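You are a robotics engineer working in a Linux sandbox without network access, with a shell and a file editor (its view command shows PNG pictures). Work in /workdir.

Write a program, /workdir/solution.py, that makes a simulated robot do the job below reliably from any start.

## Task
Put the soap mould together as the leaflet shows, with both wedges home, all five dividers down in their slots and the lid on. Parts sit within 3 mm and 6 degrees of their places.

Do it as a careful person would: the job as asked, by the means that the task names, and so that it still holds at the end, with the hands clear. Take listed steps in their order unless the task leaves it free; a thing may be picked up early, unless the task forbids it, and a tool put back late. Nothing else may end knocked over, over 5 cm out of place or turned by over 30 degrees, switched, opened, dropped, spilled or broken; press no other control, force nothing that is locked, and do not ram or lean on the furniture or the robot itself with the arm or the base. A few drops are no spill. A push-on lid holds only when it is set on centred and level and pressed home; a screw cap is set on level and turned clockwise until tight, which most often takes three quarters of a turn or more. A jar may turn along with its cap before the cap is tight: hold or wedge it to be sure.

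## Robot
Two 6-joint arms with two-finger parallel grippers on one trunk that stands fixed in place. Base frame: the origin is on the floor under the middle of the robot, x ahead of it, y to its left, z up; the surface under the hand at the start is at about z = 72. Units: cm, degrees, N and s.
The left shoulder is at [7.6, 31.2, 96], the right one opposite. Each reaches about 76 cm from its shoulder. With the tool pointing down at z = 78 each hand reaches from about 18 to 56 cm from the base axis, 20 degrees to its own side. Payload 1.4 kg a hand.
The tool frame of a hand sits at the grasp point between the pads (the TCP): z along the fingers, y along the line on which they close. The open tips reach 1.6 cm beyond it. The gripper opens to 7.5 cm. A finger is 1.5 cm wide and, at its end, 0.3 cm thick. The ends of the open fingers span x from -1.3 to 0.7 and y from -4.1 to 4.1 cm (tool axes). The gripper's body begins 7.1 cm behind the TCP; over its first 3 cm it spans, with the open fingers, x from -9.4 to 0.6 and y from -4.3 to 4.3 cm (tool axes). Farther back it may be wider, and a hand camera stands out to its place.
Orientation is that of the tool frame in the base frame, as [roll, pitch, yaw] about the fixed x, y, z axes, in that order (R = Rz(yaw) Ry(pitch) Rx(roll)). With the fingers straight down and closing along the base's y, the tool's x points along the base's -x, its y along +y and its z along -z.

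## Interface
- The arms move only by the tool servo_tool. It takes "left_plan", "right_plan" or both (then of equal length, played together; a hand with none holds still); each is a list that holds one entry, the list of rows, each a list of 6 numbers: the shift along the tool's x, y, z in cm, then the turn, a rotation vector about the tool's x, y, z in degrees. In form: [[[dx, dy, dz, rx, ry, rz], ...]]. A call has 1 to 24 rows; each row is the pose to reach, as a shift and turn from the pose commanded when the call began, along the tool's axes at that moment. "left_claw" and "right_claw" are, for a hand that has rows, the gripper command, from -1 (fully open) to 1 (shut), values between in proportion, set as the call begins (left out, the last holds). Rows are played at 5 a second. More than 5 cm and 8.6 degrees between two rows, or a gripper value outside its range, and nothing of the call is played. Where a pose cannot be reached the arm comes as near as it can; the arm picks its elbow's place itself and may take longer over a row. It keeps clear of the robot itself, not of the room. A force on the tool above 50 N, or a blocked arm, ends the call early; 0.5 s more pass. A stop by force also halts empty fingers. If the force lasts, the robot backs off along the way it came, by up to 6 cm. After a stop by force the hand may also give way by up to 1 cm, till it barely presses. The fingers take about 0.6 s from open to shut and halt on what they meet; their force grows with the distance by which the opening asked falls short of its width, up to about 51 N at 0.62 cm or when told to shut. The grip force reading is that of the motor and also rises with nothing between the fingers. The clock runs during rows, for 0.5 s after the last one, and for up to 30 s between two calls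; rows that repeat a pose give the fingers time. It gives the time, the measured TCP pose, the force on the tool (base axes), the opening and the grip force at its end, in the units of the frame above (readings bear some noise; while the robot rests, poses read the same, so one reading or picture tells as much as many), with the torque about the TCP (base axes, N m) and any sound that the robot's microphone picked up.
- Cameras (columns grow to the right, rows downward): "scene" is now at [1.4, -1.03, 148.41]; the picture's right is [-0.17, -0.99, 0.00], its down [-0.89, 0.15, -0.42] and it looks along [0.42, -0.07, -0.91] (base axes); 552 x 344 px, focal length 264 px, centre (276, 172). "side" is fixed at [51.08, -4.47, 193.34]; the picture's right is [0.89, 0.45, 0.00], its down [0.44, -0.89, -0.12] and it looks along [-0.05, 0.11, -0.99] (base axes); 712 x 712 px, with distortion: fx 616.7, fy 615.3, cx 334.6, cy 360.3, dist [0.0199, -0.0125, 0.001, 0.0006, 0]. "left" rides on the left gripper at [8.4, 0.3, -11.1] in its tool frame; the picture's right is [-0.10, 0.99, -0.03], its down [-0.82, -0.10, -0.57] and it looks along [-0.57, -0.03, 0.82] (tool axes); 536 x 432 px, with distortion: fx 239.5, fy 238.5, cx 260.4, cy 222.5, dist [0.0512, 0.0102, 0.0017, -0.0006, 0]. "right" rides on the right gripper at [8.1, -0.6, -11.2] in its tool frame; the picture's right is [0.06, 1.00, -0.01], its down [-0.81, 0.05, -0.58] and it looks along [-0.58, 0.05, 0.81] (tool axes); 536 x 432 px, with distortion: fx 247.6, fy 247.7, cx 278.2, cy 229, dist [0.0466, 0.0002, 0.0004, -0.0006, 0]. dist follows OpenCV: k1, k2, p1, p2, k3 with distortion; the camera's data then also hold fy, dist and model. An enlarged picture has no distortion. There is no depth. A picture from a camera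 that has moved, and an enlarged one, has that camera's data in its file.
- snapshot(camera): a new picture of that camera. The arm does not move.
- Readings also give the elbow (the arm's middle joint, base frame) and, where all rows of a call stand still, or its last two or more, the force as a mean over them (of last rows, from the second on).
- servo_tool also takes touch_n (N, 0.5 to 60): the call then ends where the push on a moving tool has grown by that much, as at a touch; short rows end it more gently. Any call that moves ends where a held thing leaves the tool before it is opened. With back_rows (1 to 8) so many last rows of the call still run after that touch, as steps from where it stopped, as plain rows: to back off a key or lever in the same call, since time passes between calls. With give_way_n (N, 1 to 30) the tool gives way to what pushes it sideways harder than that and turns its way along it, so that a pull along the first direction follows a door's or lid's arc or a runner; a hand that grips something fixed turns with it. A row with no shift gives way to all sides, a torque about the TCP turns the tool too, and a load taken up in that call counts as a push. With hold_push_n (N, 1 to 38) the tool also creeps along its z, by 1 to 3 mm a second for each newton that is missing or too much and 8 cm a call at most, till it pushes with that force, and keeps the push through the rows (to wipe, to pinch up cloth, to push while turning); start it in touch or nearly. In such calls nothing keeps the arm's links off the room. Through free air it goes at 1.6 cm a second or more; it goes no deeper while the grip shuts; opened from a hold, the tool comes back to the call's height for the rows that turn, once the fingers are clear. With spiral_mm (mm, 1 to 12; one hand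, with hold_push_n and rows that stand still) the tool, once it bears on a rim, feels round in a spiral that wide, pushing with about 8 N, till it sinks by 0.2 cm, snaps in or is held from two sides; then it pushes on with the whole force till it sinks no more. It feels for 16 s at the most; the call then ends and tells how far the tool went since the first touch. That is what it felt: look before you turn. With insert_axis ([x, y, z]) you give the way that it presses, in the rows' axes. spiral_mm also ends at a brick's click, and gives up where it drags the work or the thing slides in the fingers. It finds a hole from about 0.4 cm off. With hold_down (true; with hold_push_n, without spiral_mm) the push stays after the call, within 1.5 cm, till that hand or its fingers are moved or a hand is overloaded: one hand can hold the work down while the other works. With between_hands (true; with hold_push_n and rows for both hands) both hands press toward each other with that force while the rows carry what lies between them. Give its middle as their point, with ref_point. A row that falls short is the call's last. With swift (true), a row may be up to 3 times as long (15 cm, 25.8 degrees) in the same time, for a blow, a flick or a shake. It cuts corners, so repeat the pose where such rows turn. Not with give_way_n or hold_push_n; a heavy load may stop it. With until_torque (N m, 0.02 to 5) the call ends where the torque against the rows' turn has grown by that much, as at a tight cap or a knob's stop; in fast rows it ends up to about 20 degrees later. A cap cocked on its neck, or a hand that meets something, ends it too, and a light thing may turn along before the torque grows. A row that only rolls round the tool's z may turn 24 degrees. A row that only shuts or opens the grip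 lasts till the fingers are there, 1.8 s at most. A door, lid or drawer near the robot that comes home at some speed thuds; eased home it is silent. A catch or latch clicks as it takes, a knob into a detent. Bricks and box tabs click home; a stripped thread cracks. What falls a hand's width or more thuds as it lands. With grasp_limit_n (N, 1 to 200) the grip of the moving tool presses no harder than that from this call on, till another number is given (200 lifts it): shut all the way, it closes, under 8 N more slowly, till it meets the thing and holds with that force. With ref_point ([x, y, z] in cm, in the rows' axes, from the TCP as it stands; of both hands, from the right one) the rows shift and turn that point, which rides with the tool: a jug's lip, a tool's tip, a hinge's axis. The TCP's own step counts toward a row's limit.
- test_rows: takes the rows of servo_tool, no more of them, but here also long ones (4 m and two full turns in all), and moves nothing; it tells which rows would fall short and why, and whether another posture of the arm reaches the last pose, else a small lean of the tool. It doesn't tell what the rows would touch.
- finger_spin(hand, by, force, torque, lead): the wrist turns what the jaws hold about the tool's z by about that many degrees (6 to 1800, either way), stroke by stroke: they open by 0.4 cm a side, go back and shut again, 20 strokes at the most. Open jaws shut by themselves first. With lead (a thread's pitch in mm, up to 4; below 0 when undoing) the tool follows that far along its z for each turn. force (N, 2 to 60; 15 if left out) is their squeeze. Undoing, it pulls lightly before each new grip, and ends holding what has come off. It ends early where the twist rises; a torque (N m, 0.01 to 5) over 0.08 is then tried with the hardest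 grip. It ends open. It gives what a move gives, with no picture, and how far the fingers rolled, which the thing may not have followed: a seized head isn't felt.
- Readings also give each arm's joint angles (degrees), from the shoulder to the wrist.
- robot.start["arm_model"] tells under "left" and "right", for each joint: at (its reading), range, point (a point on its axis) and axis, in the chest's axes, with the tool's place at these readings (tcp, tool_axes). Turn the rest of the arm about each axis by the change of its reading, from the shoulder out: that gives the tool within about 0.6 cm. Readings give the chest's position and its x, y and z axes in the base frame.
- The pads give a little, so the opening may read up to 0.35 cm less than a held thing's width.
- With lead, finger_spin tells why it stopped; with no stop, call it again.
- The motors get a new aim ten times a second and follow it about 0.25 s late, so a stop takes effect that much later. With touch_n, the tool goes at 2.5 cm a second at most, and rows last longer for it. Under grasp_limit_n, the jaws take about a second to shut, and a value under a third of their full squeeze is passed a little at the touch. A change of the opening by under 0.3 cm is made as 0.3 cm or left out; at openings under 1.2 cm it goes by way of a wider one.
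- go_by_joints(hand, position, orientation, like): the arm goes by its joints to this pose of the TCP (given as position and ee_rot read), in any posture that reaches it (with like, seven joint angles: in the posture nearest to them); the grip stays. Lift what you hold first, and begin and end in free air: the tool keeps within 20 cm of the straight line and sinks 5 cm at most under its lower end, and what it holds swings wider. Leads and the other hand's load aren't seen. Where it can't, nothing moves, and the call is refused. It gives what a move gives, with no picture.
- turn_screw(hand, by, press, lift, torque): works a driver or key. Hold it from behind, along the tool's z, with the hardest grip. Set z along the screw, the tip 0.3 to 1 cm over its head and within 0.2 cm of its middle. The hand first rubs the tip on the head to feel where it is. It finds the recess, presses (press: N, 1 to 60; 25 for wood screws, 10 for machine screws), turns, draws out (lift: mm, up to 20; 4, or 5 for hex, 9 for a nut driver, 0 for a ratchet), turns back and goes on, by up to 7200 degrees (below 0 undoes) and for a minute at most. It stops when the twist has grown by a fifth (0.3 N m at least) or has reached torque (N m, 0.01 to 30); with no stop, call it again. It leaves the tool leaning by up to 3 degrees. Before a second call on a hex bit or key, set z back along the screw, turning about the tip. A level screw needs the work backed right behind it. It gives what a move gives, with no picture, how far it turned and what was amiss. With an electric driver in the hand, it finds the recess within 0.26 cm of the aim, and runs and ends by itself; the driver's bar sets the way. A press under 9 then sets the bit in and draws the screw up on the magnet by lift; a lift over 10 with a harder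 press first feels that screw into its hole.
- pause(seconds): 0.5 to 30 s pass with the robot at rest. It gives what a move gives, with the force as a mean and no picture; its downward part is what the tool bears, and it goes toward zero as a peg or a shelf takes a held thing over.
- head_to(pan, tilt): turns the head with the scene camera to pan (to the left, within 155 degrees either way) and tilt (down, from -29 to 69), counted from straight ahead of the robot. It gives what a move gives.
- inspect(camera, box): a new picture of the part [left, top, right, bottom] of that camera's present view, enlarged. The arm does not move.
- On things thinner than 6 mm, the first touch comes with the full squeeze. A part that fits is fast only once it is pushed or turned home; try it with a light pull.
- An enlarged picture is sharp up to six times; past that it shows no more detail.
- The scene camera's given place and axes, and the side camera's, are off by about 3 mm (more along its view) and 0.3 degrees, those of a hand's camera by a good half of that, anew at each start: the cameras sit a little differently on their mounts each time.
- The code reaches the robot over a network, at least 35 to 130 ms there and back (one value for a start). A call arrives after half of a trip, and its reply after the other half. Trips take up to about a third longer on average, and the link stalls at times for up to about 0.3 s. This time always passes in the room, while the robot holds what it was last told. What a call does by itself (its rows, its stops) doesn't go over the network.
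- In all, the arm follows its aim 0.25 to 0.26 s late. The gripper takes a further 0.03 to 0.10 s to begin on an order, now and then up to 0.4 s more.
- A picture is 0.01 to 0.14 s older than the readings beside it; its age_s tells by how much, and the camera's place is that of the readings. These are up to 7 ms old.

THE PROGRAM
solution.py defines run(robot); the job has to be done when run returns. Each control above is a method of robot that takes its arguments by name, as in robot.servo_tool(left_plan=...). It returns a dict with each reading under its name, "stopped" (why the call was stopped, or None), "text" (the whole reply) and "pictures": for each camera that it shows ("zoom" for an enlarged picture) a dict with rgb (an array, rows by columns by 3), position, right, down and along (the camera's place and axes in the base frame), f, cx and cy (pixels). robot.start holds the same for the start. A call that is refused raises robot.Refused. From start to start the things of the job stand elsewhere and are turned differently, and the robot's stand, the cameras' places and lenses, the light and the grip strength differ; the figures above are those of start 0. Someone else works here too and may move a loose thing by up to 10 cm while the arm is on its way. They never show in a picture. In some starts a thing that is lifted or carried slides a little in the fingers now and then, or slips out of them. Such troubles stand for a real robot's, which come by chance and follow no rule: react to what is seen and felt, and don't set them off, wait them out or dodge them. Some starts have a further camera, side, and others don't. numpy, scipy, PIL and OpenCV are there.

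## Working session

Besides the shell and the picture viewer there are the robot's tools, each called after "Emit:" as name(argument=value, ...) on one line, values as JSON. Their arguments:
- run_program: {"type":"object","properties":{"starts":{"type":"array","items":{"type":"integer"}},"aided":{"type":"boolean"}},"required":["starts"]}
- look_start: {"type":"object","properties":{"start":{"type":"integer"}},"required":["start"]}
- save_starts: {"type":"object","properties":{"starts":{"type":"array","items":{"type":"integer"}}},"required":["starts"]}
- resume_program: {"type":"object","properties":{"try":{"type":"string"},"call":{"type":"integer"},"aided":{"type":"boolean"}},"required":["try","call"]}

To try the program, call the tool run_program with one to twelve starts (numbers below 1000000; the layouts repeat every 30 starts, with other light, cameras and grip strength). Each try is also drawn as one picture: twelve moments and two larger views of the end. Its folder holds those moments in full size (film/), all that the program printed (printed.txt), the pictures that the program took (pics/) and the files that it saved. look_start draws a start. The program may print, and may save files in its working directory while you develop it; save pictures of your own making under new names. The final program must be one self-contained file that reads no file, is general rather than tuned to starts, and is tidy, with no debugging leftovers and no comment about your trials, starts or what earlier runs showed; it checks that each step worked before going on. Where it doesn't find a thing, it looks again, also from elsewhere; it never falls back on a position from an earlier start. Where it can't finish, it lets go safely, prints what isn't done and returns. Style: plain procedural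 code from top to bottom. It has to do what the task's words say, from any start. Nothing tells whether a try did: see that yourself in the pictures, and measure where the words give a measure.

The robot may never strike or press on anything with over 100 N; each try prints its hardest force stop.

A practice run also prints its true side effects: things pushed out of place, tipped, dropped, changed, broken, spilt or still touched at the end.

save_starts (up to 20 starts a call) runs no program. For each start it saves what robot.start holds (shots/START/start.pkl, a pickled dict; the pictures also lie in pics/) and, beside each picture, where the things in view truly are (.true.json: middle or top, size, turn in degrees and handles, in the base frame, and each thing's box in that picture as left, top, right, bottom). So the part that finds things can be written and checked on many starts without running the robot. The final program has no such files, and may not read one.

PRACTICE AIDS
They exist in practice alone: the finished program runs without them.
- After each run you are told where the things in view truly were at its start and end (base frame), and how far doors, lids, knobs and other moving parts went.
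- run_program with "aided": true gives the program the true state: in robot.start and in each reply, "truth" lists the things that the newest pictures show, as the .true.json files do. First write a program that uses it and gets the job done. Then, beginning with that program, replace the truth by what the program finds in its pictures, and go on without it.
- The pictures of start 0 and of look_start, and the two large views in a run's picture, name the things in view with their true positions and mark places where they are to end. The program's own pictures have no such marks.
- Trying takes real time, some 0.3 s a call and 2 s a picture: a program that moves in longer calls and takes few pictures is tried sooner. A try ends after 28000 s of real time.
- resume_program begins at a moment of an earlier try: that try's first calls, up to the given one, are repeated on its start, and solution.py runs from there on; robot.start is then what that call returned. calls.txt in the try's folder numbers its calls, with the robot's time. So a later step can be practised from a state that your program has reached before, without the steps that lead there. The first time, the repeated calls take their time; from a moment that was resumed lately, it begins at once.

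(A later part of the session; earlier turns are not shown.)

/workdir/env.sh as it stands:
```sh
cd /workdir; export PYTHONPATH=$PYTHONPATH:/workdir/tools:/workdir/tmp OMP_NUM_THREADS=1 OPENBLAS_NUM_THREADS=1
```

```bash
. /workdir/env.sh; cd /workdir; cat src/p9a_planning.py; cat src/p7_motion.py
```

```text
# ---------------------------------------------------------------- places and grasps

PLATES = "end board", "divider"
SYMMETRIES = {"side": [0 * X, Y], "end board": [0 * X, X, Y, Z], "divider": [0 * X, X, Y, Z], "wedge": [0 * X], "lid": [0 * X, Z]}
# Little more than the top edge of a plate shows, but a plate that is down between the sides can only be in its slots.
MISFIT_LIMITS = {"side": (0.33, 0.24, 4), "end board": (0.55, 0.24, 15), "divider": (0.55, 0.24, 15), "wedge": (0.33, 0.22, 5.5),
                 "lid": (0.24, 0.24, 3)}


def station(kind, frame, way, in_mould=False):
    """Somewhere to put a part. way lists its shifts along its own y and upward: high above, at the rim, and further in."""
    return Record(kind=kind, pose=frame, way=np.array(way) * job.scale[1:], in_mould=in_mould, next_grasp=None, tries=0, presses=0, part=None)


def make_places():
    """The places in the mould, in the leaflet's order."""
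    into_groove = [(0.6, 4.1), (0, 1.55), (-0.08, 0)]
    into_slots = [(0, 6.2), (0, 5.4), (0, 4.1), (0, 2.1), (0, 0)]
    into_pocket = [(-0.7, 7.2), (-0.2, 3.5), (-0.2, 2.1), (0, 0)]
    rows = [("side", (0, y, 4.6), yaw, into_groove) for y, yaw in ((4.56, 180), (-4.535, 0))]
    rows += [("end board", (x, 0.012, 5.19), 90, into_slots) for x in span(8.847)]
    rows += [("wedge", (x, -6.52, 3.71), 0, into_pocket) for x in span(6.288)]
    rows += [("divider", (2.794 * i, 0.012, 5.24), 90, into_slots) for i in range(-2, 3)]
    rows += [("lid", (0, 0.012, 6.97), 0, [(0, 2.3), (0, 1.2), (0, 0)])]
    return [station(kind, pose(job.scale * centre, yaw * Z), way, True) for kind, centre, yaw, way in rows]


def seats(place):
    """The poses that fill a place; those of a plate follow the slots of the two sides as they have come to lie."""
    frame = place.pose
    sides = sorted((part.pose[:2, 3] for part in job.parts if part.kind == "side" and part.place), key=lambda middle: middle[1])
    if place.kind in PLATES and len(sides) == 2:
        near, far = np.clip(np.array(sides)[:, 0], -0.1, 0.1)
        frame = twist([(near + far) / 2, 0, 0, 0, 0, np.degrees((near - far) / 8.3)], frame[:3, 3]) @ frame
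    return frame @ pose(turn=180 * np.array(SYMMETRIES[place.kind]))


def nearest_seat(part, place):
    return min(seats(place), key=lambda frame: displacement(part.kind, part.pose, frame))


def misfit(part, place):
    """How far the part's top is beside its seat, how far the part stands proud of it, and by how much it is turned."""
    rim, frame = job.shapes[part.kind].rim, nearest_seat(part, place)
    there = moved(frame, rim)
    off = moved(part.pose, rim) - there
    top = there[:, 2] > there[:, 2].max() - 0.5
    return norm(off[top, :2].mean(0)), max(abs(off[:, 2].mean()), off[:, 2].max() - 0.15), norm(difference(part.pose, frame)[3:])


def is_seated(part, place, leeway=0):
    return part.kind == place.kind and np.less(misfit(part, place), np.add(MISFIT_LIMITS[part.kind], leeway)).all()


def pinches(kind):
    """Where a part can be pinched: point, closing axis, width, cost, and the rough way of the fingers, if it matters."""
    if kind == "lid":
        return ([((0, 0, z), turned(Z, yaw)[:3, 0], 2.7, 3 * (z - 2.3), -Z) for yaw in range(0, 180, 15) for z in (2.3, 2.8, 3.3)]
                + [((x, 4.2 * s, 0.68), Z, 1.365, 4, -s * Y) for x in (-4, 0, 4) for s in (-1, 1)])
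    if kind == "wedge":
        rows = ([((0, y, z), X, 2.28, 3 * (z - 1.55)) for y in (-0.5, 0, 0.5) for z in (1.55, 1.75, 1.95)]
                + [((x, 0, z), Y, 2.56, 3 * (z - 1.55) + abs(x)) for x in (-0.5, 0, 0.5) for z in (1.55, 1.75, 1.95)]
                + [((x, 0.9, 0), Z, 4.52, 3) for x in span(0.4)] + [((x, -0.9, 1.55), Z, 1.43, 5) for x in span(0.4)]
                + [((x, 0.81, -0.1), Y, 0.94, 3) for x in span(0.4)] + [((0, 0.8, z), X, 2.28, 1) for z in (-1, 0.3)])
        return [(*row, 0 * Z) for row in rows]
    length, width, half, spots = {"side": (10.63, 1.344, 3.083, (-7, -4.2, -1.4, 1.4, 4.2, 7)),
                                  "end board": (4.29, 1.152, 2.52, (-1.5, 0, 1.5)), "divider": (4.3, 0.28, 2.52, (-1.5, 0, 1.5))}[kind]
    rows = []
    for s in (-1, 1):
        rows.append(((s * (length - 2), 0, 0), Y, width, length / 2, -s * X))
        for x in spots:
            cost = 1.2 * abs(x) / max(spots)
            rows += [((x, 0, s * (half - depth)), Y, width, cost + 3 * (2.5 - depth), -s * Z) for depth in (2.5, 1.9, 1.3)]
            rows += [((x + np.sign(x), s * (0.6 - width / 2 + short), 0), Z, 2 * half, cost + 3 + 3 * short, -s * Y)
                     for short in (-1, 0.15, 0.45)]
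    return rows


def grasp_set(kind):
    """Tool poses in the part's frame, with their widths and costs."""
    tools, widths, costs = [], [], []
    shape = job.shapes[kind]
    low, high = shape.rim.min(0) - 0.1, shape.rim.max(0) + 0.1
    for point, axis, width, cost, inward in pinches(kind):
        width *= norm(axis * job.scale)
        onto_axis = turned(unit(np.cross(Y, axis)), np.degrees(np.arccos(np.clip(axis[1], -1, 1))))
        around = pose(job.scale * point) @ onto_axis @ turned(Y, np.arange(0, 360, 7.5))
        around = np.concatenate([around, around @ turned(Z, 180)]) @ pose(-Z)
        around = around[around[:, :3, 2] @ inward >= 0.3 * norm(inward)]
        points = moved(around, hand_points(width + 0.6)[::2])
        hits = ((points > low) & (points < high)).all(-1)
        hits[hits] = inside(shape.planes, points[hits], 0.1)
        around = around[~hits.any(1)]
        tools.extend(around)
        widths += [width] * len(around)
        costs += [cost] * len(around)
    return Record(kind=kind, tools=np.array(tools), widths=np.array(widths), costs=np.array(costs))


def straddle(tools, widths, angle):
    """Grasps of a side with the hand leaning across it by this angle, and the openings that this takes."""
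    half, level = 3.083 * job.scale[2], tools[..., 2, 3] + tools[..., 2, 2]
    bite = half + 0.6 - np.abs(level)
    pivots = np.multiply.outer(np.sign(level) * (half - bite / 2), Z)
    lean = np.radians(abs(angle))
    return pose(pivots, angle * X) @ pose(-pivots) @ tools, (widths + bite * np.sin(lean)) / np.cos(lean)


def tipped(frame, angle):
    """An upright side, tipped about its foot."""
    return twist([0, 0, 0, *frame[:3, 0] * angle], frame[:3, 3] - 3.083 * job.scale[2] * Z) @ frame


# ---------------------------------------------------------------- planning

REGRASP_COST, HANDOVER_COST = 12, 30


def room_around(part):
    """The heights of all but this part, and the distance to it from the points of a grid."""
    heights = height_map(scenery(part))
    level = np.array([cv2.distanceTransform(np.uint8(heights < z), cv2.DIST_L2, 3) for z in np.arange(-1.25, 12, CELL)])
    level = np.minimum(level, 9) ** 2
    squares = level.copy()
    for k in range(1, 9):
        np.minimum(squares[k:], level[:-k] + k * k, out=squares[k:])
    nearby = ndimage.maximum_filter(np.where(heights < TALL_THINGS, heights, 0), 23)
    return Record(heights=heights, distance=np.sqrt(squares) * CELL, nearby=nearby)


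def clearance(room, points):
    level = np.clip((points[..., 2] + 1.3) / CELL, 0, len(room.distance) - 1).astype(int)
    return room.distance[(level, *cells(points))]


def lift_out(kind, frames, room):
    """How far a part has to rise from these poses to be above what stands near."""
    return np.maximum(1.2 - headroom(room.nearby, moved(frames, job.shapes[kind].rim[:120])), 4)


def thinned(points, spacing):
    """Indices of points that cover all of them within their spacing; the last ones come first."""
    kept, free = [], np.ones(len(points), bool)
    while free.any():
        kept.append(np.flatnonzero(free)[-1])
        free &= norm(points - points[kept[-1]], axis=1) > spacing
    return kept


def grasp_costs(grasps, frames, room):
    """For each pose, hand and grasp: the cost, and the room beside the fingers."""
    upward = np.einsum("pi,gij->pgj", frames[:, 2, :3], grasps.tools[:, :3, :3])
    at, by = np.nonzero((upward[..., 2] < -0.25) & (np.abs(upward[..., 1]) < 0.93) & (grasps.widths < OPEN - 0.5))
    tools = frames[at] @ grasps.tools[by]
    shut, apart = hand_points(0), hand_points(1) - hand_points(0)
    from_tip = norm(shut - 1.6 * Z, axis=1)
    chosen = thinned(shut + apart, 0.45 + 0.13 * from_tip)
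    gap = np.full(len(tools), 9.0)
    for point, spread, distance in zip(shut[chosen], apart[chosen], from_tip[chosen]):
        local = point + spread * (grasps.widths[by, None] + 0.5)
        gap = np.minimum(gap, clearance(room, np.einsum("nij,nj->ni", tools[:, :3, :3], local) + tools[:, :3, 3]) - 0.04 * distance)
    at, by, tools, gap = (values[gap > 0.05] for values in (at, by, tools, gap))
    cost = grasps.costs[by] + 5 * np.exp(-gap / 0.25) + 2 * (1 + tools[:, 2, 2])
    camera_height = tools[:, 2, :3] @ (8.4, 0, -11.1)
    cost += np.maximum(4.5 - camera_height, 0) * (1.2 if grasps.kind == "lid" else 0.5)
    above = raised(tools, lift_out(grasps.kind, frames, room)[at, None] + 0.5)
    costs, gaps = np.full((2, len(frames), 2, len(grasps.tools)), np.inf)
    for hand, arm in enumerate(job.arms.values()):
        setbacks = sum(4 * (np.abs(tools - tool) < (0.2, 0.2, 0.2, 1.5)).all((1, 2)) for tool in arm.setbacks)
        costs[at, hand, by] = cost + setbacks + np.maximum(effort(arm, tools), effort(arm, above))
        gaps[at, hand, by] = gap
    return costs, gaps


def leaning_costs(grasps, frames, room, angles, free):
    """Like grasp_costs, but the hand may lean across a side that it can't reach otherwise; also gives that lean.

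    Up to the free angle the side can tip along with the hand.
    """
    options = []
    for angle in angles if grasps.kind == "side" else [0]:
        tools, widths = straddle(grasps.tools, grasps.widths, angle)
        widths[(grasps.widths > 2) & (angle != 0)] = OPEN
        costs, gaps = grasp_costs(Record(kind=grasps.kind, tools=tools, widths=widths, costs=grasps.costs), frames, room)
        options.append([costs + (angle != 0) + abs(angle) / 5 + 0.8 * max(abs(angle) - free, 0), gaps, np.full(gaps.shape, angle)])
    options = np.array(options)
    return np.take_along_axis(options, options[:, :1].argmin(0)[None], 0)[0]


def rest_stations(kind, room, steady=True):
    """Where a part can be put down to be taken anew. A wedge that stands on its tongue isn't steady."""
    spots = grid((-9, -3, 3, 9), (-13, -17), [0], np.arange(0, 360, 20))
    lying = rests(kind)[int(kind == "divider" or (kind == "wedge" and steady)):]
    frames = (pose(spots[:, :3], spots[:, 3:] * Z)[:, None] @ lying).reshape(-1, 4, 4)
    frames = job.rng.permutation(frames[room.nearby[cells(moved(frames, job.shapes[kind].rim[:120]))].max(1) < 0.2])
    stations = [station(kind, frame, [(0, 1.8), (0, 0.6), (0, 0.15)]) for frame in frames[:250 if kind == "wedge" else 100]]
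    if kind == "wedge":
        holders = job.scale * np.add(WEDGE_HOLDERS, (0, -0.81, 2.26))
        stations += [station(kind, pose(middle), [(-0.1, 4.3), (-0.1, 3.4), (-0.1, 2.1), (0, 0.2)])
                     for middle in holders if clearance(room, middle + 1.8 * Z) > 0.5]
    if kind == "divider":
        racks = job.scale * np.add(DIVIDER_RACKS, 2.6 * Z)
        stations += [station(kind, pose(middle, 90 * Z) @ pose(turn=180 * axis), [(0, 3.3), (0, 2.45), (0, 1.2), (0, 0.2)])
                     for middle in racks if clearance(room, middle + grid([0], range(-4, 5), [0.5])).min() > 0.5
                     for axis in SYMMETRIES[kind]]
    return stations


def handover(grasps, picking, onward, room):
    """The best station in the air for passing the part to the other hand, and its cost for each hand and grasp.

    picking and onward are, for each hand and grasp, the costs of getting there and of going on from there.
    """
    rng, count = job.rng, 1500
    middles = moved(inv(mould_frame(job.model)), rng.uniform((32, -14, 0), (52, 14, 0), (count, 3)))
    middles[:, 2] = rng.uniform(11, 22, count)
    frames = pose(middles, Rotation.random(count, rng).as_rotvec(degrees=True))
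    heights = ndimage.maximum_filter(room.heights, 31)
    frames = frames[headroom(heights, moved(frames, job.shapes[grasps.kind].rim[:60])) > 3]
    chosen, holding, hands = [], [], []
    for hand, arm in enumerate(job.arms.values()):
        by = np.concatenate([np.argsort(cost + rng.uniform(0, 12, len(cost)))[:24] for cost in (picking[hand], onward[hand], grasps.costs)])
        tools = frames[:, None] @ grasps.tools[by]
        outward = arm.side * (mould_frame(job.model) @ tools)[..., 1, 2]
        cost = np.maximum(effort(arm, tools), effort(arm, tools @ pose(-7 * Z))) + 8 * np.maximum(outward + 0.4, 0) + tools[..., 2, 3] / 8
        holding.append(np.where(headroom(heights, moved(tools, hand_points(OPEN)[::25])) > 3, cost + grasps.costs[by], np.inf))
        hands.append(np.array([moved(grasps.tools[i], hand_points(grasps.widths[i] + 1.5)) for i in by]))
        chosen.append(by)
    gap = np.array([KDTree(points).query(hands[1][:, ::4], distance_upper_bound=6)[0].min(1) for points in hands[0]])
    both = holding[0][:, :, None] + holding[1][:, None]
    pair = HANDOVER_COST + both.min(0, initial=np.inf) + np.where(gap > 1, 12 * np.exp(-gap / 1.2), np.inf)
    pairs, chosen = np.array([pair, pair.T]), np.array(chosen)
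    to_go = np.take_along_axis(onward, chosen, 1)
    for _ in range(2):
        passing = pairs + to_go[::-1, None]
        to_go = np.minimum(to_go, passing.min(2))
    total = passing + np.take_along_axis(picking, chosen, 1)[..., None]
    hand, give, take = np.unravel_index(total.argmin(), total.shape)
    costs = np.full(picking.shape, np.inf)
    costs[hand, chosen[hand, give]] = passing[hand, give, take]
    meeting = station(grasps.kind, frames[np.argmin(holding[hand][:, give] + holding[1 - hand][:, take])], [(0, 0)])
    meeting.next_grasp, meeting.next_width = (values[chosen[1 - hand, take]] for values in (grasps.tools, grasps.widths))
    return meeting, costs


def plan(part, place):
    """The next move on the part's cheapest way to a place or, with no place, down onto the board; None if there is no way.

    A part that is held keeps its grasp for that move.
    """
    kind, room, grasps, arms = part.kind, room_around(part), job.grasps[part.kind], list(job.arms.values())
    holds = [arm.held is part for arm in arms]
    for arm in itertools.compress(arms, holds):
        grasps = Record(kind=kind, tools=np.array([*grasps.tools, inv(arm.hold)]),
                        widths=np.append(grasps.widths, arm.opening), costs=np.append(grasps.costs, 0))
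    picking, gaps, pick_leans = leaning_costs(grasps, part.pose[None], room, range(-42, 43, 6), 14)[:, 0]
    if any(holds):
        picking[:] = np.inf
        picking[holds, -1] = 0
    stations, (costs, _, leans) = [], np.zeros((3, 0) + picking.shape)
    if place:
        stations = [station(kind, frame, place.way / job.scale[1:], True) for frame in seats(place)]
        costs, _, leans = leaning_costs(grasps, seats(place), room, range(-42, 43, 6) if place is job.places[0] else [0], 42)
    onward = costs.min(0, initial=np.inf)
    if (picking + onward).min() > REGRASP_COST + 6:
        spare = rest_stations(kind, room, place is not None)
        via = resting = grasp_costs(grasps, np.array([s.pose for s in spare]).reshape(-1, 4, 4), room)[0]
        for _ in range(2 if place else 0):
            via = resting + REGRASP_COST + (resting + onward).min((1, 2), keepdims=True)
            onward = np.minimum(onward, via.min(0, initial=np.inf))
        stations, costs = stations + spare, np.concatenate([costs, via])
    if place and kind != "wedge" and picking.min() < np.inf and (picking + onward).min() > HANDOVER_COST + 20:
        meeting, passing = handover(grasps, picking, onward, room)
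        stations, costs = stations + [meeting], np.concatenate([costs, [passing]])
    total = picking + costs
    if total.min(initial=np.inf) == np.inf:
        return None
    to, hand, by = np.unravel_index(total.argmin(), total.shape)
    return Record(part=part, arm=arms[hand], grasp=grasps.tools[by], width=grasps.widths[by], slack=0.5 + min(gaps[hand, by] * 1.2, 0.9),
                  lift=lift_out(kind, part.pose, room), pick_lean=pick_leans[hand, by], put_lean=leans[to, hand, by] if to < len(leans) else 0,
                  station=stations[to], cost=total.min() + 5 * part.misses)


# ---------------------------------------------------------------- room to move in

CELL = 0.2
MAP_CORNER, MAP_SIZE = np.array([-52.0, -34.0]), np.array([520, 300])
TALL_THINGS = 30


def cells(points):
    index = np.clip(((points[..., :2] - MAP_CORNER) / CELL + 0.5).astype(int), 0, MAP_SIZE - 1)
    return index[..., 0], index[..., 1]


def height_map(bodies):
    """Top heights over the table. The leaflet and other tall things stand beside and behind the board."""
    x, y = MAP_CORNER[:, None, None] + CELL * np.indices(MAP_SIZE)
    beyond = ((np.abs(x) > 45 * job.scale[0]) & (y > -32)) | (y > 22) | ((y > 13) & (x < -15))
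    heights = np.where(beyond, TALL_THINGS, -1.1)
    for shape, frame in bodies:
        for corners, planes in zip(shape.pieces, shape.planes @ inv(frame)):
            i, j = cells(moved(frame, corners))
            window = np.s_[i.min():i.max() + 1, j.min():j.max() + 1]
            rise = np.where(np.abs(planes[:, 2]) < 1e-4, 1e-4, planes[:, 2])
            slack = CELL / 2 * norm(planes[:, :2], axis=1) - planes[:, 3]
            z = (slack - x[window][..., None] * planes[:, 0] - y[window][..., None] * planes[:, 1]) / rise
            top, bottom = z[..., rise > 0].min(-1), z[..., rise < 0].max(-1)
            heights[window] = np.maximum(heights[window], np.where(top >= bottom, top, -9))
    return heights


def headroom(heights, points):
    return (points[..., 2] - heights[cells(points)]).min(-1)


def hand_points(opening):
    return np.vstack([moved(frame, np.vstack([shape.rim, shape.skin, *shape.pieces]))
                      for shape, frame in hand_bodies(np.eye(4), opening)])


def strain(joints):
    """A cost that grows toward the joints' limits and is endless at them."""
    margin = np.minimum(joints - JOINT_LOW, JOINT_HIGH - joints)
    return np.where(margin.min(-1) > 3, 4 * np.exp(-np.abs(margin) / [4, 4, 6, 4, 8, 4]).sum(-1), np.inf)


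def near_body(arm, tools):
    """How far the hand stays from the robot's own deck and shoulder."""
    centres = np.array([(8.4, 0, -11.5), (-5, 4, -7.5), (-5, -4, -7.5), (-4.4, 0, -16.6), (0, 0, -2)])
    x, y, z = np.moveaxis(moved(mould_frame(job.model) @ tools, centres), -1, 0)
    deck = np.hypot(np.maximum(x - 13, 0), np.maximum(z - 83.5, 0))
    shoulder = norm([x - arm.shoulder[0], y - arm.shoulder[1], np.maximum(z - 99.5, 0)], axis=0) - 1.6
    return (np.minimum(deck, shoulder) - [6.8, 10.5, 10.5, 9.8, 5.5]).min(-1)


def effort(arm, tools):
    """The strain, and costs for coming near the robot's body or where the other hand waits."""
    across = -arm.side * (mould_frame(job.model) @ tools)[..., 1, 3]
    gap = near_body(arm, tools)
    crowding = np.maximum(across, 0) / 4 + np.maximum(3 - gap, 0)
    return strain(joints_for(arm, tools)) + np.where((across < 15) & (gap > 0), crowding, np.inf)


# ---------------------------------------------------------------- moving

OPEN = 7.5


def read_pose(reply, name):
    turn = Rotation.from_euler("xyz", reply[name + "_ee_rot"], degrees=True).as_rotvec(degrees=True)
    return pose(reply[name + "_position"], turn)


def take_readings(reply):
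    """Tells whether the hands still have what they held."""
    kept = True
    for arm in job.arms.values():
        arm.joints = inverse(arm, read_pose(reply, arm.name))
        arm.opening = reply[arm.name + "_opening"]
        if arm.held:
            arm.held.pose = tool_now(arm) @ arm.hold
            if arm.opening < 0.1:
                arm.held, kept = None, False
    return kept


def other_arm(arm):
    return job.arms["left" if arm.name == "right" else "right"]


def play(arm, path, opening=None, **options):
    """Send the arm through a path of joint readings; tells whether it ran to the end.

    arm.sag is how far the command has to lead the readings.
    """
    path = np.vstack([arm.command, np.clip(np.array(path) + arm.sag, JOINT_LOW - 4 * np.eye(6)[2], JOINT_HIGH)])
    tools = forward(arm, path)
    steps = difference(tools[1:], tools[:-1])
    lengths = norm(steps[:, :3], axis=1) / 4.2, norm(steps[:, 3:], axis=1) / 7.8, np.abs(np.diff(path, axis=0)).max(1) / 12
    splits = 1 + np.max(lengths, 0).astype(int)
    path = np.vstack([np.linspace(a, b, n + 1)[1:] for a, b, n in zip(path, path[1:], splits)])
    if opening is not None:
        options[arm.name + "_claw"] = float(np.clip(1 - 2 * opening / OPEN, -1, 1))
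    for chunk in np.array_split(path, 1 + (len(path) - 1) // 22):
        rows = difference(inv(forward(arm, arm.command)) @ forward(arm, chunk), np.eye(4))
        reply = job.robot.servo_tool(**{arm.name + "_plan": [rows.tolist()]}, **options)
        kept, arm.command = take_readings(reply), chunk[-1]
        if reply["stopped"] or "out of reach" in reply["text"]:
            arm.command, arm.in_step, kept = arm.joints + (0 if reply["stopped"] else arm.sag), False, False
        if not kept:
            arm.aim = tool_now(arm)
            return False
    return True


def get_in_step(arm):
    """After a stop the commanded pose is known only roughly; in free air it can be set anew."""
    tool = forward(arm, arm.command)
    angles = Rotation.from_matrix(tool[:3, :3]).as_euler("xyz", degrees=True)
    try:
        take_readings(job.robot.go_by_joints(hand=arm.name, position=tool[:3, 3].tolist(), orientation=angles.tolist()))
    except job.robot.Refused:
        return
    arm.in_step = True


def paced(arm, corners, speed):
    """Rows along a polyline of joint readings, easing in and out; speed is in cm a row."""
    fine = np.vstack([np.linspace(a, b, 20) for a, b in zip(corners, corners[1:])])
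    tools = forward(arm, fine)
    steps = difference(tools[1:], tools[:-1])
    rows = np.cumsum([0, *np.maximum(norm(steps[:, :3], axis=1) / speed, norm(steps[:, 3:], axis=1) / 7.5)])
    count = int(rows[-1]) + 3
    pace = np.minimum(np.minimum(np.arange(1, count + 1), np.arange(count, 0, -1)), 3)
    marks = np.append(np.cumsum(pace) / pace.sum(), 1) * rows[-1]
    return np.column_stack([np.interp(marks, rows, joint) for joint in fine.T])


def load_points(arm, opening):
    """Points on the hand and on what it holds, in the tool frame."""
    load = [moved(arm.hold, job.shapes[arm.held.kind].rim[:150])] if arm.held else []
    return np.vstack([hand_points(opening)[::4]] + load)


def travel(arm, goal, opening=None):
    """Bring the tool to goal through the air, on a short path that stays above everything."""
    if not arm.in_step:
        get_in_step(arm)
    ends = np.array([arm.command - arm.sag, joints_for(arm, goal)])
    points = np.vstack([load_points(arm, arm.opening), hand_points(opening or arm.opening)[1::4]])
    other = other_arm(arm)
    heights = ndimage.maximum_filter(height_map(scenery(arm.held, other.held)), 17)
    other_hand = KDTree(moved(tool_now(other), load_points(other, other.opening)))
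    mean = np.array([[0.8, 0.2], [0.2, 0.8]]) @ ends
    scatter = np.tile(np.abs(ends[1] - ends[0]) * 0.15 + [3, 8, 8, 5, 3, 0], (2, 1))
    share = np.linspace(0, 1, 8, endpoint=False)[:, None]
    for _ in range(4):
        vias = mean + scatter * job.rng.normal(size=(70, 2, 6))
        vias[0] = mean
        corners = np.concatenate([np.tile(ends[0], (70, 1, 1)), np.clip(vias, JOINT_LOW + 4, JOINT_HIGH - 4),
                                  np.tile(ends[1], (70, 1, 1))], 1)
        paths = (corners[:, :-1, None] * (1 - share) + corners[:, 1:, None] * share).reshape(70, -1, 6)
        tools = tool_at(arm, np.concatenate([paths, corners[:, -1:]], 1))
        swept = moved(tools, points)
        apart = other_hand.query(swept[:, :, ::9], distance_upper_bound=9)[0].min(-1)
        gap = np.min([headroom(heights, swept), 2 + near_body(arm, tools), apart - 6], 0)
        steps = norm(np.diff(swept[:, :, ::20], axis=1), axis=-1).max(-1)
        close = np.maximum(3.0 - np.minimum(gap[:, 1:], gap[:, :-1]), 0)
        order = np.argsort((steps * (1 + 2 * close ** 2)).sum(1))
        mean, scatter = vias[order[0]], 0.6 * scatter
    arm.trim, arm.aim = np.eye(4), goal
    return play(arm, paced(arm, corners[order[0]], 4 if arm.held is None else 3), opening)


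def line(start, end, speed):
    """Tool poses along a straight line, without the first."""
    step = difference(end, start)
    count = 1 + int(max(norm(step[:3]) / speed, norm(step[3:]) / (4 * speed)))
    return twist(np.arange(1, count + 1)[:, None] / count * step, start[:3, 3]) @ start


def glide(arm, *goals, speed=1.0, opening=None, **options):
    """Move the tool along straight lines through the goals, as far as they are in reach; tells whether it got there."""
    tools = np.concatenate([line(a, b, speed) for a, b in zip((arm.aim, *goals), (*goals, goals[-1]))])
    path = joints_for(arm, inv(arm.trim) @ tools)
    reach = np.cumprod(((path > JOINT_LOW - 3) & (path < JOINT_HIGH + 3)).all(1)).sum()
    if reach == 0:
        return False
    arm.aim = tools[reach - 1]
    return play(arm, path[:reach], opening, **options) and reach == len(path)


def raised(frame, height):
    return pose(height * Z) @ frame
```

```bash
. /workdir/env.sh; cd /workdir; cat src/p1_geometry.py src/p2_shapes.py src/p3_kinematics.py src/p4_calibration.py
```

```text
"""Put the soap mould together: sides, end boards, wedges, dividers, lid.

Lengths are in cm, angles in degrees, poses are 4 x 4 matrices. Unless said otherwise they
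are in the mould frame: its origin is on the work board under the middle of the mould's
base, x runs along the mould to the robot's right, y away from the robot and z up.

The arms are soft and their readings are off, so every picture is first located on the
edges of the work board. That calibrates the arms, and it lets each part be measured
against its place before it is lowered and checked after it is let go.
"""
import itertools
from types import SimpleNamespace as Record

import cv2
import numpy as np
from numpy.linalg import inv, norm
from scipy import ndimage
from scipy.spatial import ConvexHull, KDTree
from scipy.spatial.transform import Rotation

X, Y, Z = np.eye(3)
job = Record()


# ---------------------------------------------------------------- poses

def pose(shift=(0, 0, 0), turn=(0, 0, 0)):
    """A pose, or a stack of poses, from shifts and rotation vectors."""
    shift, turn = np.array(np.broadcast_arrays(shift, turn), float)
    result = np.zeros(shift.shape[:-1] + (4, 4))
    axes = Rotation.from_rotvec(turn.reshape(-1, 3), degrees=True).as_matrix()
    result[..., :3, :3] = axes.reshape(shift.shape + (3,))
    result[..., :3, 3] = shift
    result[..., 3, 3] = 1
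    return result


def turned(axis, angle):
    return pose(turn=np.multiply.outer(angle, axis))


def twist(step, centre):
    """The motion that turns by step[3:6] about centre and shifts by step[:3]."""
    step = np.asarray(step, float)
    return pose(centre + step[..., :3], step[..., 3:6]) @ pose(-np.asarray(centre))


def difference(a, b):
    """The shift and the turn that lead from pose b to pose a."""
    axes = a[..., :3, :3] @ np.swapaxes(b[..., :3, :3], -1, -2)
    turn = Rotation.from_matrix(axes.reshape(-1, 3, 3)).as_rotvec(degrees=True)
    return np.concatenate([a[..., :3, 3] - b[..., :3, 3], turn.reshape(axes.shape[:-1])], -1)


def moved(frame, points):
    return points @ np.swapaxes(frame[..., :3, :3], -1, -2) + frame[..., None, :3, 3]


def unit(vectors):
    return vectors / np.maximum(norm(vectors, axis=-1, keepdims=True), 1e-9)


def grid(*ranges):
    return np.array(list(itertools.product(*ranges)), float)


# ---------------------------------------------------------------- shapes, as unions of convex pieces

def span(half, middle=0.0):
    return middle - half, middle + half


def loft(*sections):
    """A convex piece through level rectangles, each given as (x range, y range, z)."""
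    return np.vstack([grid(x, y, [z]) for x, y, z in sections])


def mirrored(pieces, axis):
    return pieces + [piece * (1 - 2 * axis) for piece in pieces]


def plate(x, y, half_height, x_tip, y_tip, chamfer):
    return loft((x_tip, y_tip, -half_height), (x, y, chamfer - half_height),
                (x, y, half_height - chamfer), (x_tip, y_tip, half_height))


SLAB_TOP, FLOOR_TOP, POST_TOP, SKIRT = 1.44, 2.586, 4.46, 0.55
END_RACKS = [(-32.88, -11.6, 0), (-27.55, -11.6, 0)]
DIVIDER_RACKS = [(17.386 + 4.063 * i, -13.05, 0) for i in range(5)]
WEDGE_HOLDERS = [(-20.79, -11.125, 0), (-15.48, -11.125, 0)]


def board_pieces():
    """The work board with the mould's base, the racks and the label."""
    low, high = (SLAB_TOP, FLOOR_TOP), (SLAB_TOP, POST_TOP)
    pieces = [grid(span(39.55), (-21.2, 9.605), (-1.15, 0)), grid(span(7.27), (-20.45, -18.28), (-0.2, 0.03)),
              grid(span(11.6), span(8.19), (0, SLAB_TOP)), grid(span(10.72), (-3.814, 3.842), low),
              grid(span(10.72), (5.276, 7.527), low), grid(span(4.374), (-6.358, -5.255), low)]
    pieces += mirrored([grid((10.72, 11.6), (-6.358, 6.372), low), grid((8.208, 10.72), (-6.358, -5.255), low),
                        grid((4.575, 8.012), (5.276, 7.527), (FLOOR_TOP, POST_TOP)),
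                        grid((4.374, 8.208), (-8.0, -6.253), high), grid((4.374, 5.05), (-6.253, -5.255), high),
                        grid((7.526, 8.208), (-6.253, -5.255), high)], X)
    pieces += mirrored(mirrored([grid((11.75, 12.46), (6.6, 9.074), (0, 0.616)),
                                 grid((10.0, 11.75), (8.35, 9.074), (0, 0.616))], X), Y)
    side_rack = mirrored([grid(span(1.143), (0.846, 1.589), (0, 1.455))], Y)
    end_rack = mirrored([grid((0.629, 1.249), span(2.88), (0, 2.0))], X)
    divider_rack = mirrored([grid((0.183, 0.804), span(2.874), (0, 2.066))], X)
    holder = mirrored([grid((1.263, 1.823), span(0.583), (0, 2.97))], X) + [
        grid(span(1.823), (-2.305, -0.583), (0, 2.97)), grid(span(1.823), (0.583, 1.154), (0, 2.97))]
    for rack, places in ((side_rack, grid(span(7.249, -26.595), (4.349, -1.452), [0])), (end_rack, END_RACKS),
                         (divider_rack, DIVIDER_RACKS), (holder, WEDGE_HOLDERS)):
        pieces += [piece + place for place in places for piece in rack]
    return pieces


def side_pieces():
    """The slots face +y."""
    lands = [plate(x, (0.204, 0.672), 3.083, (x[0], min(x[1], 10.55)), (0.204, 0.57), 0.7)
             for x in ((0.207, 2.587), (3.0, 5.381), (5.795, 8.221), (9.473, 10.63))]
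    return [plate(span(10.63), (-0.672, 0.204), 3.083, span(10.55), (-0.59, 0.204), 0.7)] + mirrored(lands, X)


def wedge_pieces():
    """The tongue points down and the head overhangs toward -y."""
    x, tongue = span(1.14), (0.344, 1.28)
    return [grid(x, span(1.28), (0.833, 2.26)),
            loft((x, tongue, 0.833), (x, tongue, -0.17), (span(1.02), (0.7, 1.156), -2.26))]


def lid_pieces():
    """A plate with a skirt that goes round the walls, and a knob."""
    angles = np.arange(16) * np.pi / 8
    knob = [np.array([(radius * np.cos(a), radius * np.sin(a), z) for a in angles for radius, z in rings])
            for rings in (((1.15, 1.365), (1.15, 3.15)), ((1.38, 3.15), (1.3, 3.9)))]
    skirt = mirrored([grid((10.85, 11.315), span(5.865), (0, SKIRT))], X) + mirrored([grid(span(10.85), (5.42, 5.865), (0, SKIRT))], Y)
    return [grid(span(11.315), span(5.865), (SKIRT, 1.365))] + skirt + knob


def finger_pieces():
    """In the tool frame, with the pad at y = 0."""
    sections = [((-0.6, 0.6), (0, 0.3), 1.6), ((-2.9, 0.6), (0, 0.85), -0.9), ((-5.2, 0.6), (0, 1.9), -3.3),
                ((-9.4, 0.6), (0, 2.5), -5.0), ((-9.4, 0.6), (0, 2.5), -6.8)]
    return [loft(a, b) for a, b in zip(sections, sections[1:])]


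def palm_pieces():
    """Slides, motor, camera bracket and camera, in the tool frame."""
    return [grid((-9.4, 0.7), span(4.7), (-8.5, -6)), grid((-8.5, -1.3), span(3.2), (-20, -8.5)),
            grid((-1.3, 7), span(1.5), (-13, -11.6)), grid((7, 10.4), span(2.2), (-13.6, -10.2))]


def inside(planes, points, margin=0.0):
    depth = np.tensordot(points, planes[..., :3], (-1, -1)) + planes[..., 3]
    return (depth.max(-1) < margin).any(-1)


def solid(pieces, step):
    """Bounding planes, points on the edges (rim) and points on the faces (skin) of a union."""
    rng = np.random.default_rng(0)
    planes, rim, skin = [], [], []
    for corners in pieces:
        hull = ConvexHull(corners)
        faces = np.unique(hull.equations.round(6) + 0.0, axis=0)
        planes.append(faces)
        on_face = np.abs(corners @ faces[:, :3].T + faces[:, 3]) < 1e-3
        for a, b in itertools.combinations(range(len(faces)), 2):
            ends = corners[on_face[:, a] & on_face[:, b]]
            if len(ends) == 2:
                run = ends[1] - ends[0]
                count = max(1, round(norm(run) / step))
                rim += [(ends[0] + run * (i + 0.5) / count, run, faces[a, :3], faces[b, :3]) for i in range(count)]
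        for triangle, face in zip(corners[hull.simplices], hull.equations):
            area = norm(np.cross(*(triangle[1:] - triangle[0]))) / 2
            count = int(area / (2 * step) ** 2 + rng.random())
            skin += [(point, face[:3]) for point in rng.dirichlet([1, 1, 1], count) @ triangle]
    planes = np.array([np.resize(faces, (max(map(len, planes)), 4)) for faces in planes])
    rim, skin = np.array(rim), np.array(skin)
    # An edge of a piece is an edge of the union if none or two of the three sectors beside it are filled.
    points, _, a, b = rim.transpose(1, 0, 2)
    cosine = (a * b).sum(1, keepdims=True)
    sectors = (a - unit(b - cosine * a), b - unit(a - cosine * b), a + b)
    rim = rng.permutation(rim[sum(inside(planes, points + 0.01 * s) for s in sectors) % 2 == 0])
    skin = rng.permutation(skin[~inside(planes, skin[:, 0] + 0.01 * skin[:, 1])])
    return Record(pieces=pieces, planes=planes, rim=rim[:, 0], runs=rim[:, 1], flanks=rim[:, 2:],
                  skin=skin[:, 0], facing=skin[:, 1])


def stretch(shape, scale):
    shape.pieces = [piece * scale for piece in shape.pieces]
    shape.planes = shape.planes / np.append(scale, 1)
    shape.rim, shape.skin = shape.rim * scale, shape.skin * scale


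def make_shapes():
    job.shapes = {
        "board": solid(board_pieces(), 0.5),
        "side": solid(side_pieces(), 0.35),
        "end board": solid([plate(span(4.29), span(0.576), 2.52, span(4.1), span(0.49), 0.33)], 0.3),
        "divider": solid([plate(span(4.3), span(0.14), 2.52, span(4.13), span(0.09), 0.4)], 0.3),
        "wedge": solid(wedge_pieces(), 0.2),
        "lid": solid(lid_pieces(), 0.6),
    }
    job.scale = np.ones(3)
    job.fingers = [solid([piece * [1, side, 1] for piece in finger_pieces()], 0.5) for side in (-1, 1)]
    job.palm = solid(palm_pieces(), 1.5)
    job.links = [solid([grid(span(4), span(4), (-3, length + 3))], 4) for length in (UPPER_ARM, FOREARM, WRIST)]


def hand_bodies(tool, opening):
    """A body is a shape with its pose."""
    fingers = [(shape, tool @ pose(side * opening / 2 * Y)) for shape, side in zip(job.fingers, (-1, 1))]
    return fingers + [(job.palm, tool)]


def body(part):
    return job.shapes[part.kind], part.pose


def scenery(*left_out):
    """The board and all known parts but the given ones."""
    parts = [part for part in job.parts if not any(part is other for other in left_out)]
    return [(job.shapes["board"], np.eye(4))] + [body(part) for part in parts]


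# ---------------------------------------------------------------- arm kinematics

UPPER_ARM, FOREARM, WRIST = 26.4, 25.23, 7.4
TOOL_FROM_WRIST = np.array([4.4, 0, 16.63])
# Azimuth, shoulder, bend of the elbow, and the wrist's pitch, yaw and roll.
JOINT_LOW = np.array([-70, -60, 12, -88, -88, -118])
JOINT_HIGH = np.array([70, 116, 150, 88, 88, 118])


def link_frames(arm, joints):
    """Upper arm, forearm, wrist and tool in the robot's frame."""
    q = np.moveaxis(joints, -1, 0)
    upper = pose(arm.shoulder) @ turned(Z, q[0]) @ pose(2 * X) @ turned(Y, q[1])
    fore = upper @ pose(UPPER_ARM * Z) @ turned(Y, q[2])
    wrist = fore @ pose(FOREARM * Z) @ turned(Y, q[3] + 13.76)
    tool = wrist @ pose(WRIST * Z) @ turned(X, -q[4]) @ turned(Z, q[5]) @ pose(TOOL_FROM_WRIST)
    return upper, fore, wrist, tool


def forward(arm, joints):
    return link_frames(arm, joints)[-1]


def inverse(arm, tool):
    """Joint angles for tool poses in the robot's frame; out of reach the elbow's bend is 0."""
    z = tool[..., :3, 2]
    wrist = tool[..., :3, 3] - tool[..., :3, :3] @ TOOL_FROM_WRIST - arm.shoulder
    ahead = unit(wrist * [1, 1, 0])
    across = np.cross(Z, ahead)
    yaw = (z * across).sum(-1)
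    link = unit(z - yaw[..., None] * across)
    end = wrist - WRIST * link
    out, up = (end * ahead).sum(-1) - 2, end[..., 2]
    cosine = (out ** 2 + up ** 2 - UPPER_ARM ** 2 - FOREARM ** 2) / (2 * UPPER_ARM * FOREARM)
    bend = np.arccos(np.clip(cosine, -1, 1))
    shoulder = np.arctan2(out, up) - np.arctan2(FOREARM * np.sin(bend), UPPER_ARM + FOREARM * np.cos(bend))
    pitch = np.arctan2(-link[..., 2], (link * ahead).sum(-1)) + np.radians(90 - 13.76) - shoulder - bend
    unrolled = np.cross(across, link)
    x = tool[..., :3, 0]
    roll = np.arctan2((np.cross(unrolled, x) * z).sum(-1), (unrolled * x).sum(-1))
    azimuth = np.arctan2(wrist[..., 1], wrist[..., 0])
    return np.degrees(np.stack([azimuth, shoulder, bend, pitch, np.arcsin(np.clip(yaw, -1, 1)), roll], -1))


# ---------------------------------------------------------------- calibration
# job.model holds: the mould frame's place and yaw in the robot's frame, an error of the shapes'
# scale, the scene camera's error, and for each arm its joint offsets, joint gains and camera error.

ARM_SPREAD = [3.0] * 6 + [0.018] * 6 + [0.08] * 3 + [0.17] * 3
MODEL_SPREAD = np.array([1e3] * 4 + [0.03] + [0.3, 0.3, 0.6, 0.3, 0.3, 0.3] + 2 * ARM_SPREAD)
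USUAL_JOINTS = np.array([0, 40, 65, 40, 0, 0])


def mould_frame(model):
    return pose(model[..., :3], model[..., 3:4] * Z)


def joint_errors(arm, joints, model):
    terms = model[..., arm.terms]
    return terms[..., :6] + terms[..., 6:12] * (joints - USUAL_JOINTS)


def tool_at(arm, joints, model=None):
    """Where the tool truly is when the joints read like this."""
    model = job.model if model is None else model
    return inv(mould_frame(model)) @ forward(arm, joints + joint_errors(arm, joints, model))


def joints_for(arm, tool):
    """What the joints read when the tool truly is here."""
    true = inverse(arm, mould_frame(job.model) @ tool)
    return true - joint_errors(arm, true, job.model)


def camera_at(camera, reading, model):
    if camera == "scene":
        return inv(mould_frame(model)) @ reading @ pose(model[..., 5:8], model[..., 8:11])
    arm = job.arms[camera]
    error = model[..., arm.terms][..., 12:]
    return tool_at(arm, reading, model) @ arm.mount @ pose(error[..., :3], error[..., 3:])


def calibrate():
    """Fit job.model to all camera poses that were measured on the board."""
    for _ in range(3):
        models = job.model + np.vstack([0 * job.model, 1e-4 * np.eye(len(job.model))])[:, None]
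        errors = []
        for fix in job.fixes:
            measured = pose(fix.pose[:3, 3] * models[..., 4:5]) @ fix.pose
            ahead = pose(fix.depth * Z)
            error = difference(camera_at(fix.camera, fix.reading, models) @ ahead, measured @ ahead)[:, 0]
            error /= [0.06 + 0.003 * fix.depth] * 3 + [0.25] * 3
            errors.append(error / (1 + (error[0] ** 2).sum() / 25) ** 0.25)
        errors = np.hstack(errors + [models[:, 0] / MODEL_SPREAD])
        job.model = job.model - np.linalg.lstsq((errors[1:] - errors[0]).T / 1e-4, errors[0], rcond=None)[0]


def rescale(views, taller):
    """Give the shapes the scale that calibration found, and stretch them upward."""
    factor = 1 + job.model[4]
    job.model[4] = 0
    scale = factor * np.array([1, 1, 1 + taller])
    job.scale = job.scale * scale
    for shape in job.shapes.values():
        stretch(shape, scale)
    for item in job.fixes + job.parts + views:
        item.pose = pose(item.pose[:3, 3] * (factor - 1)) @ item.pose


def tool_now(arm):
    """arm.trim is what the hand's last picture showed beyond the calibration."""
    return arm.trim @ tool_at(arm, arm.joints)
```

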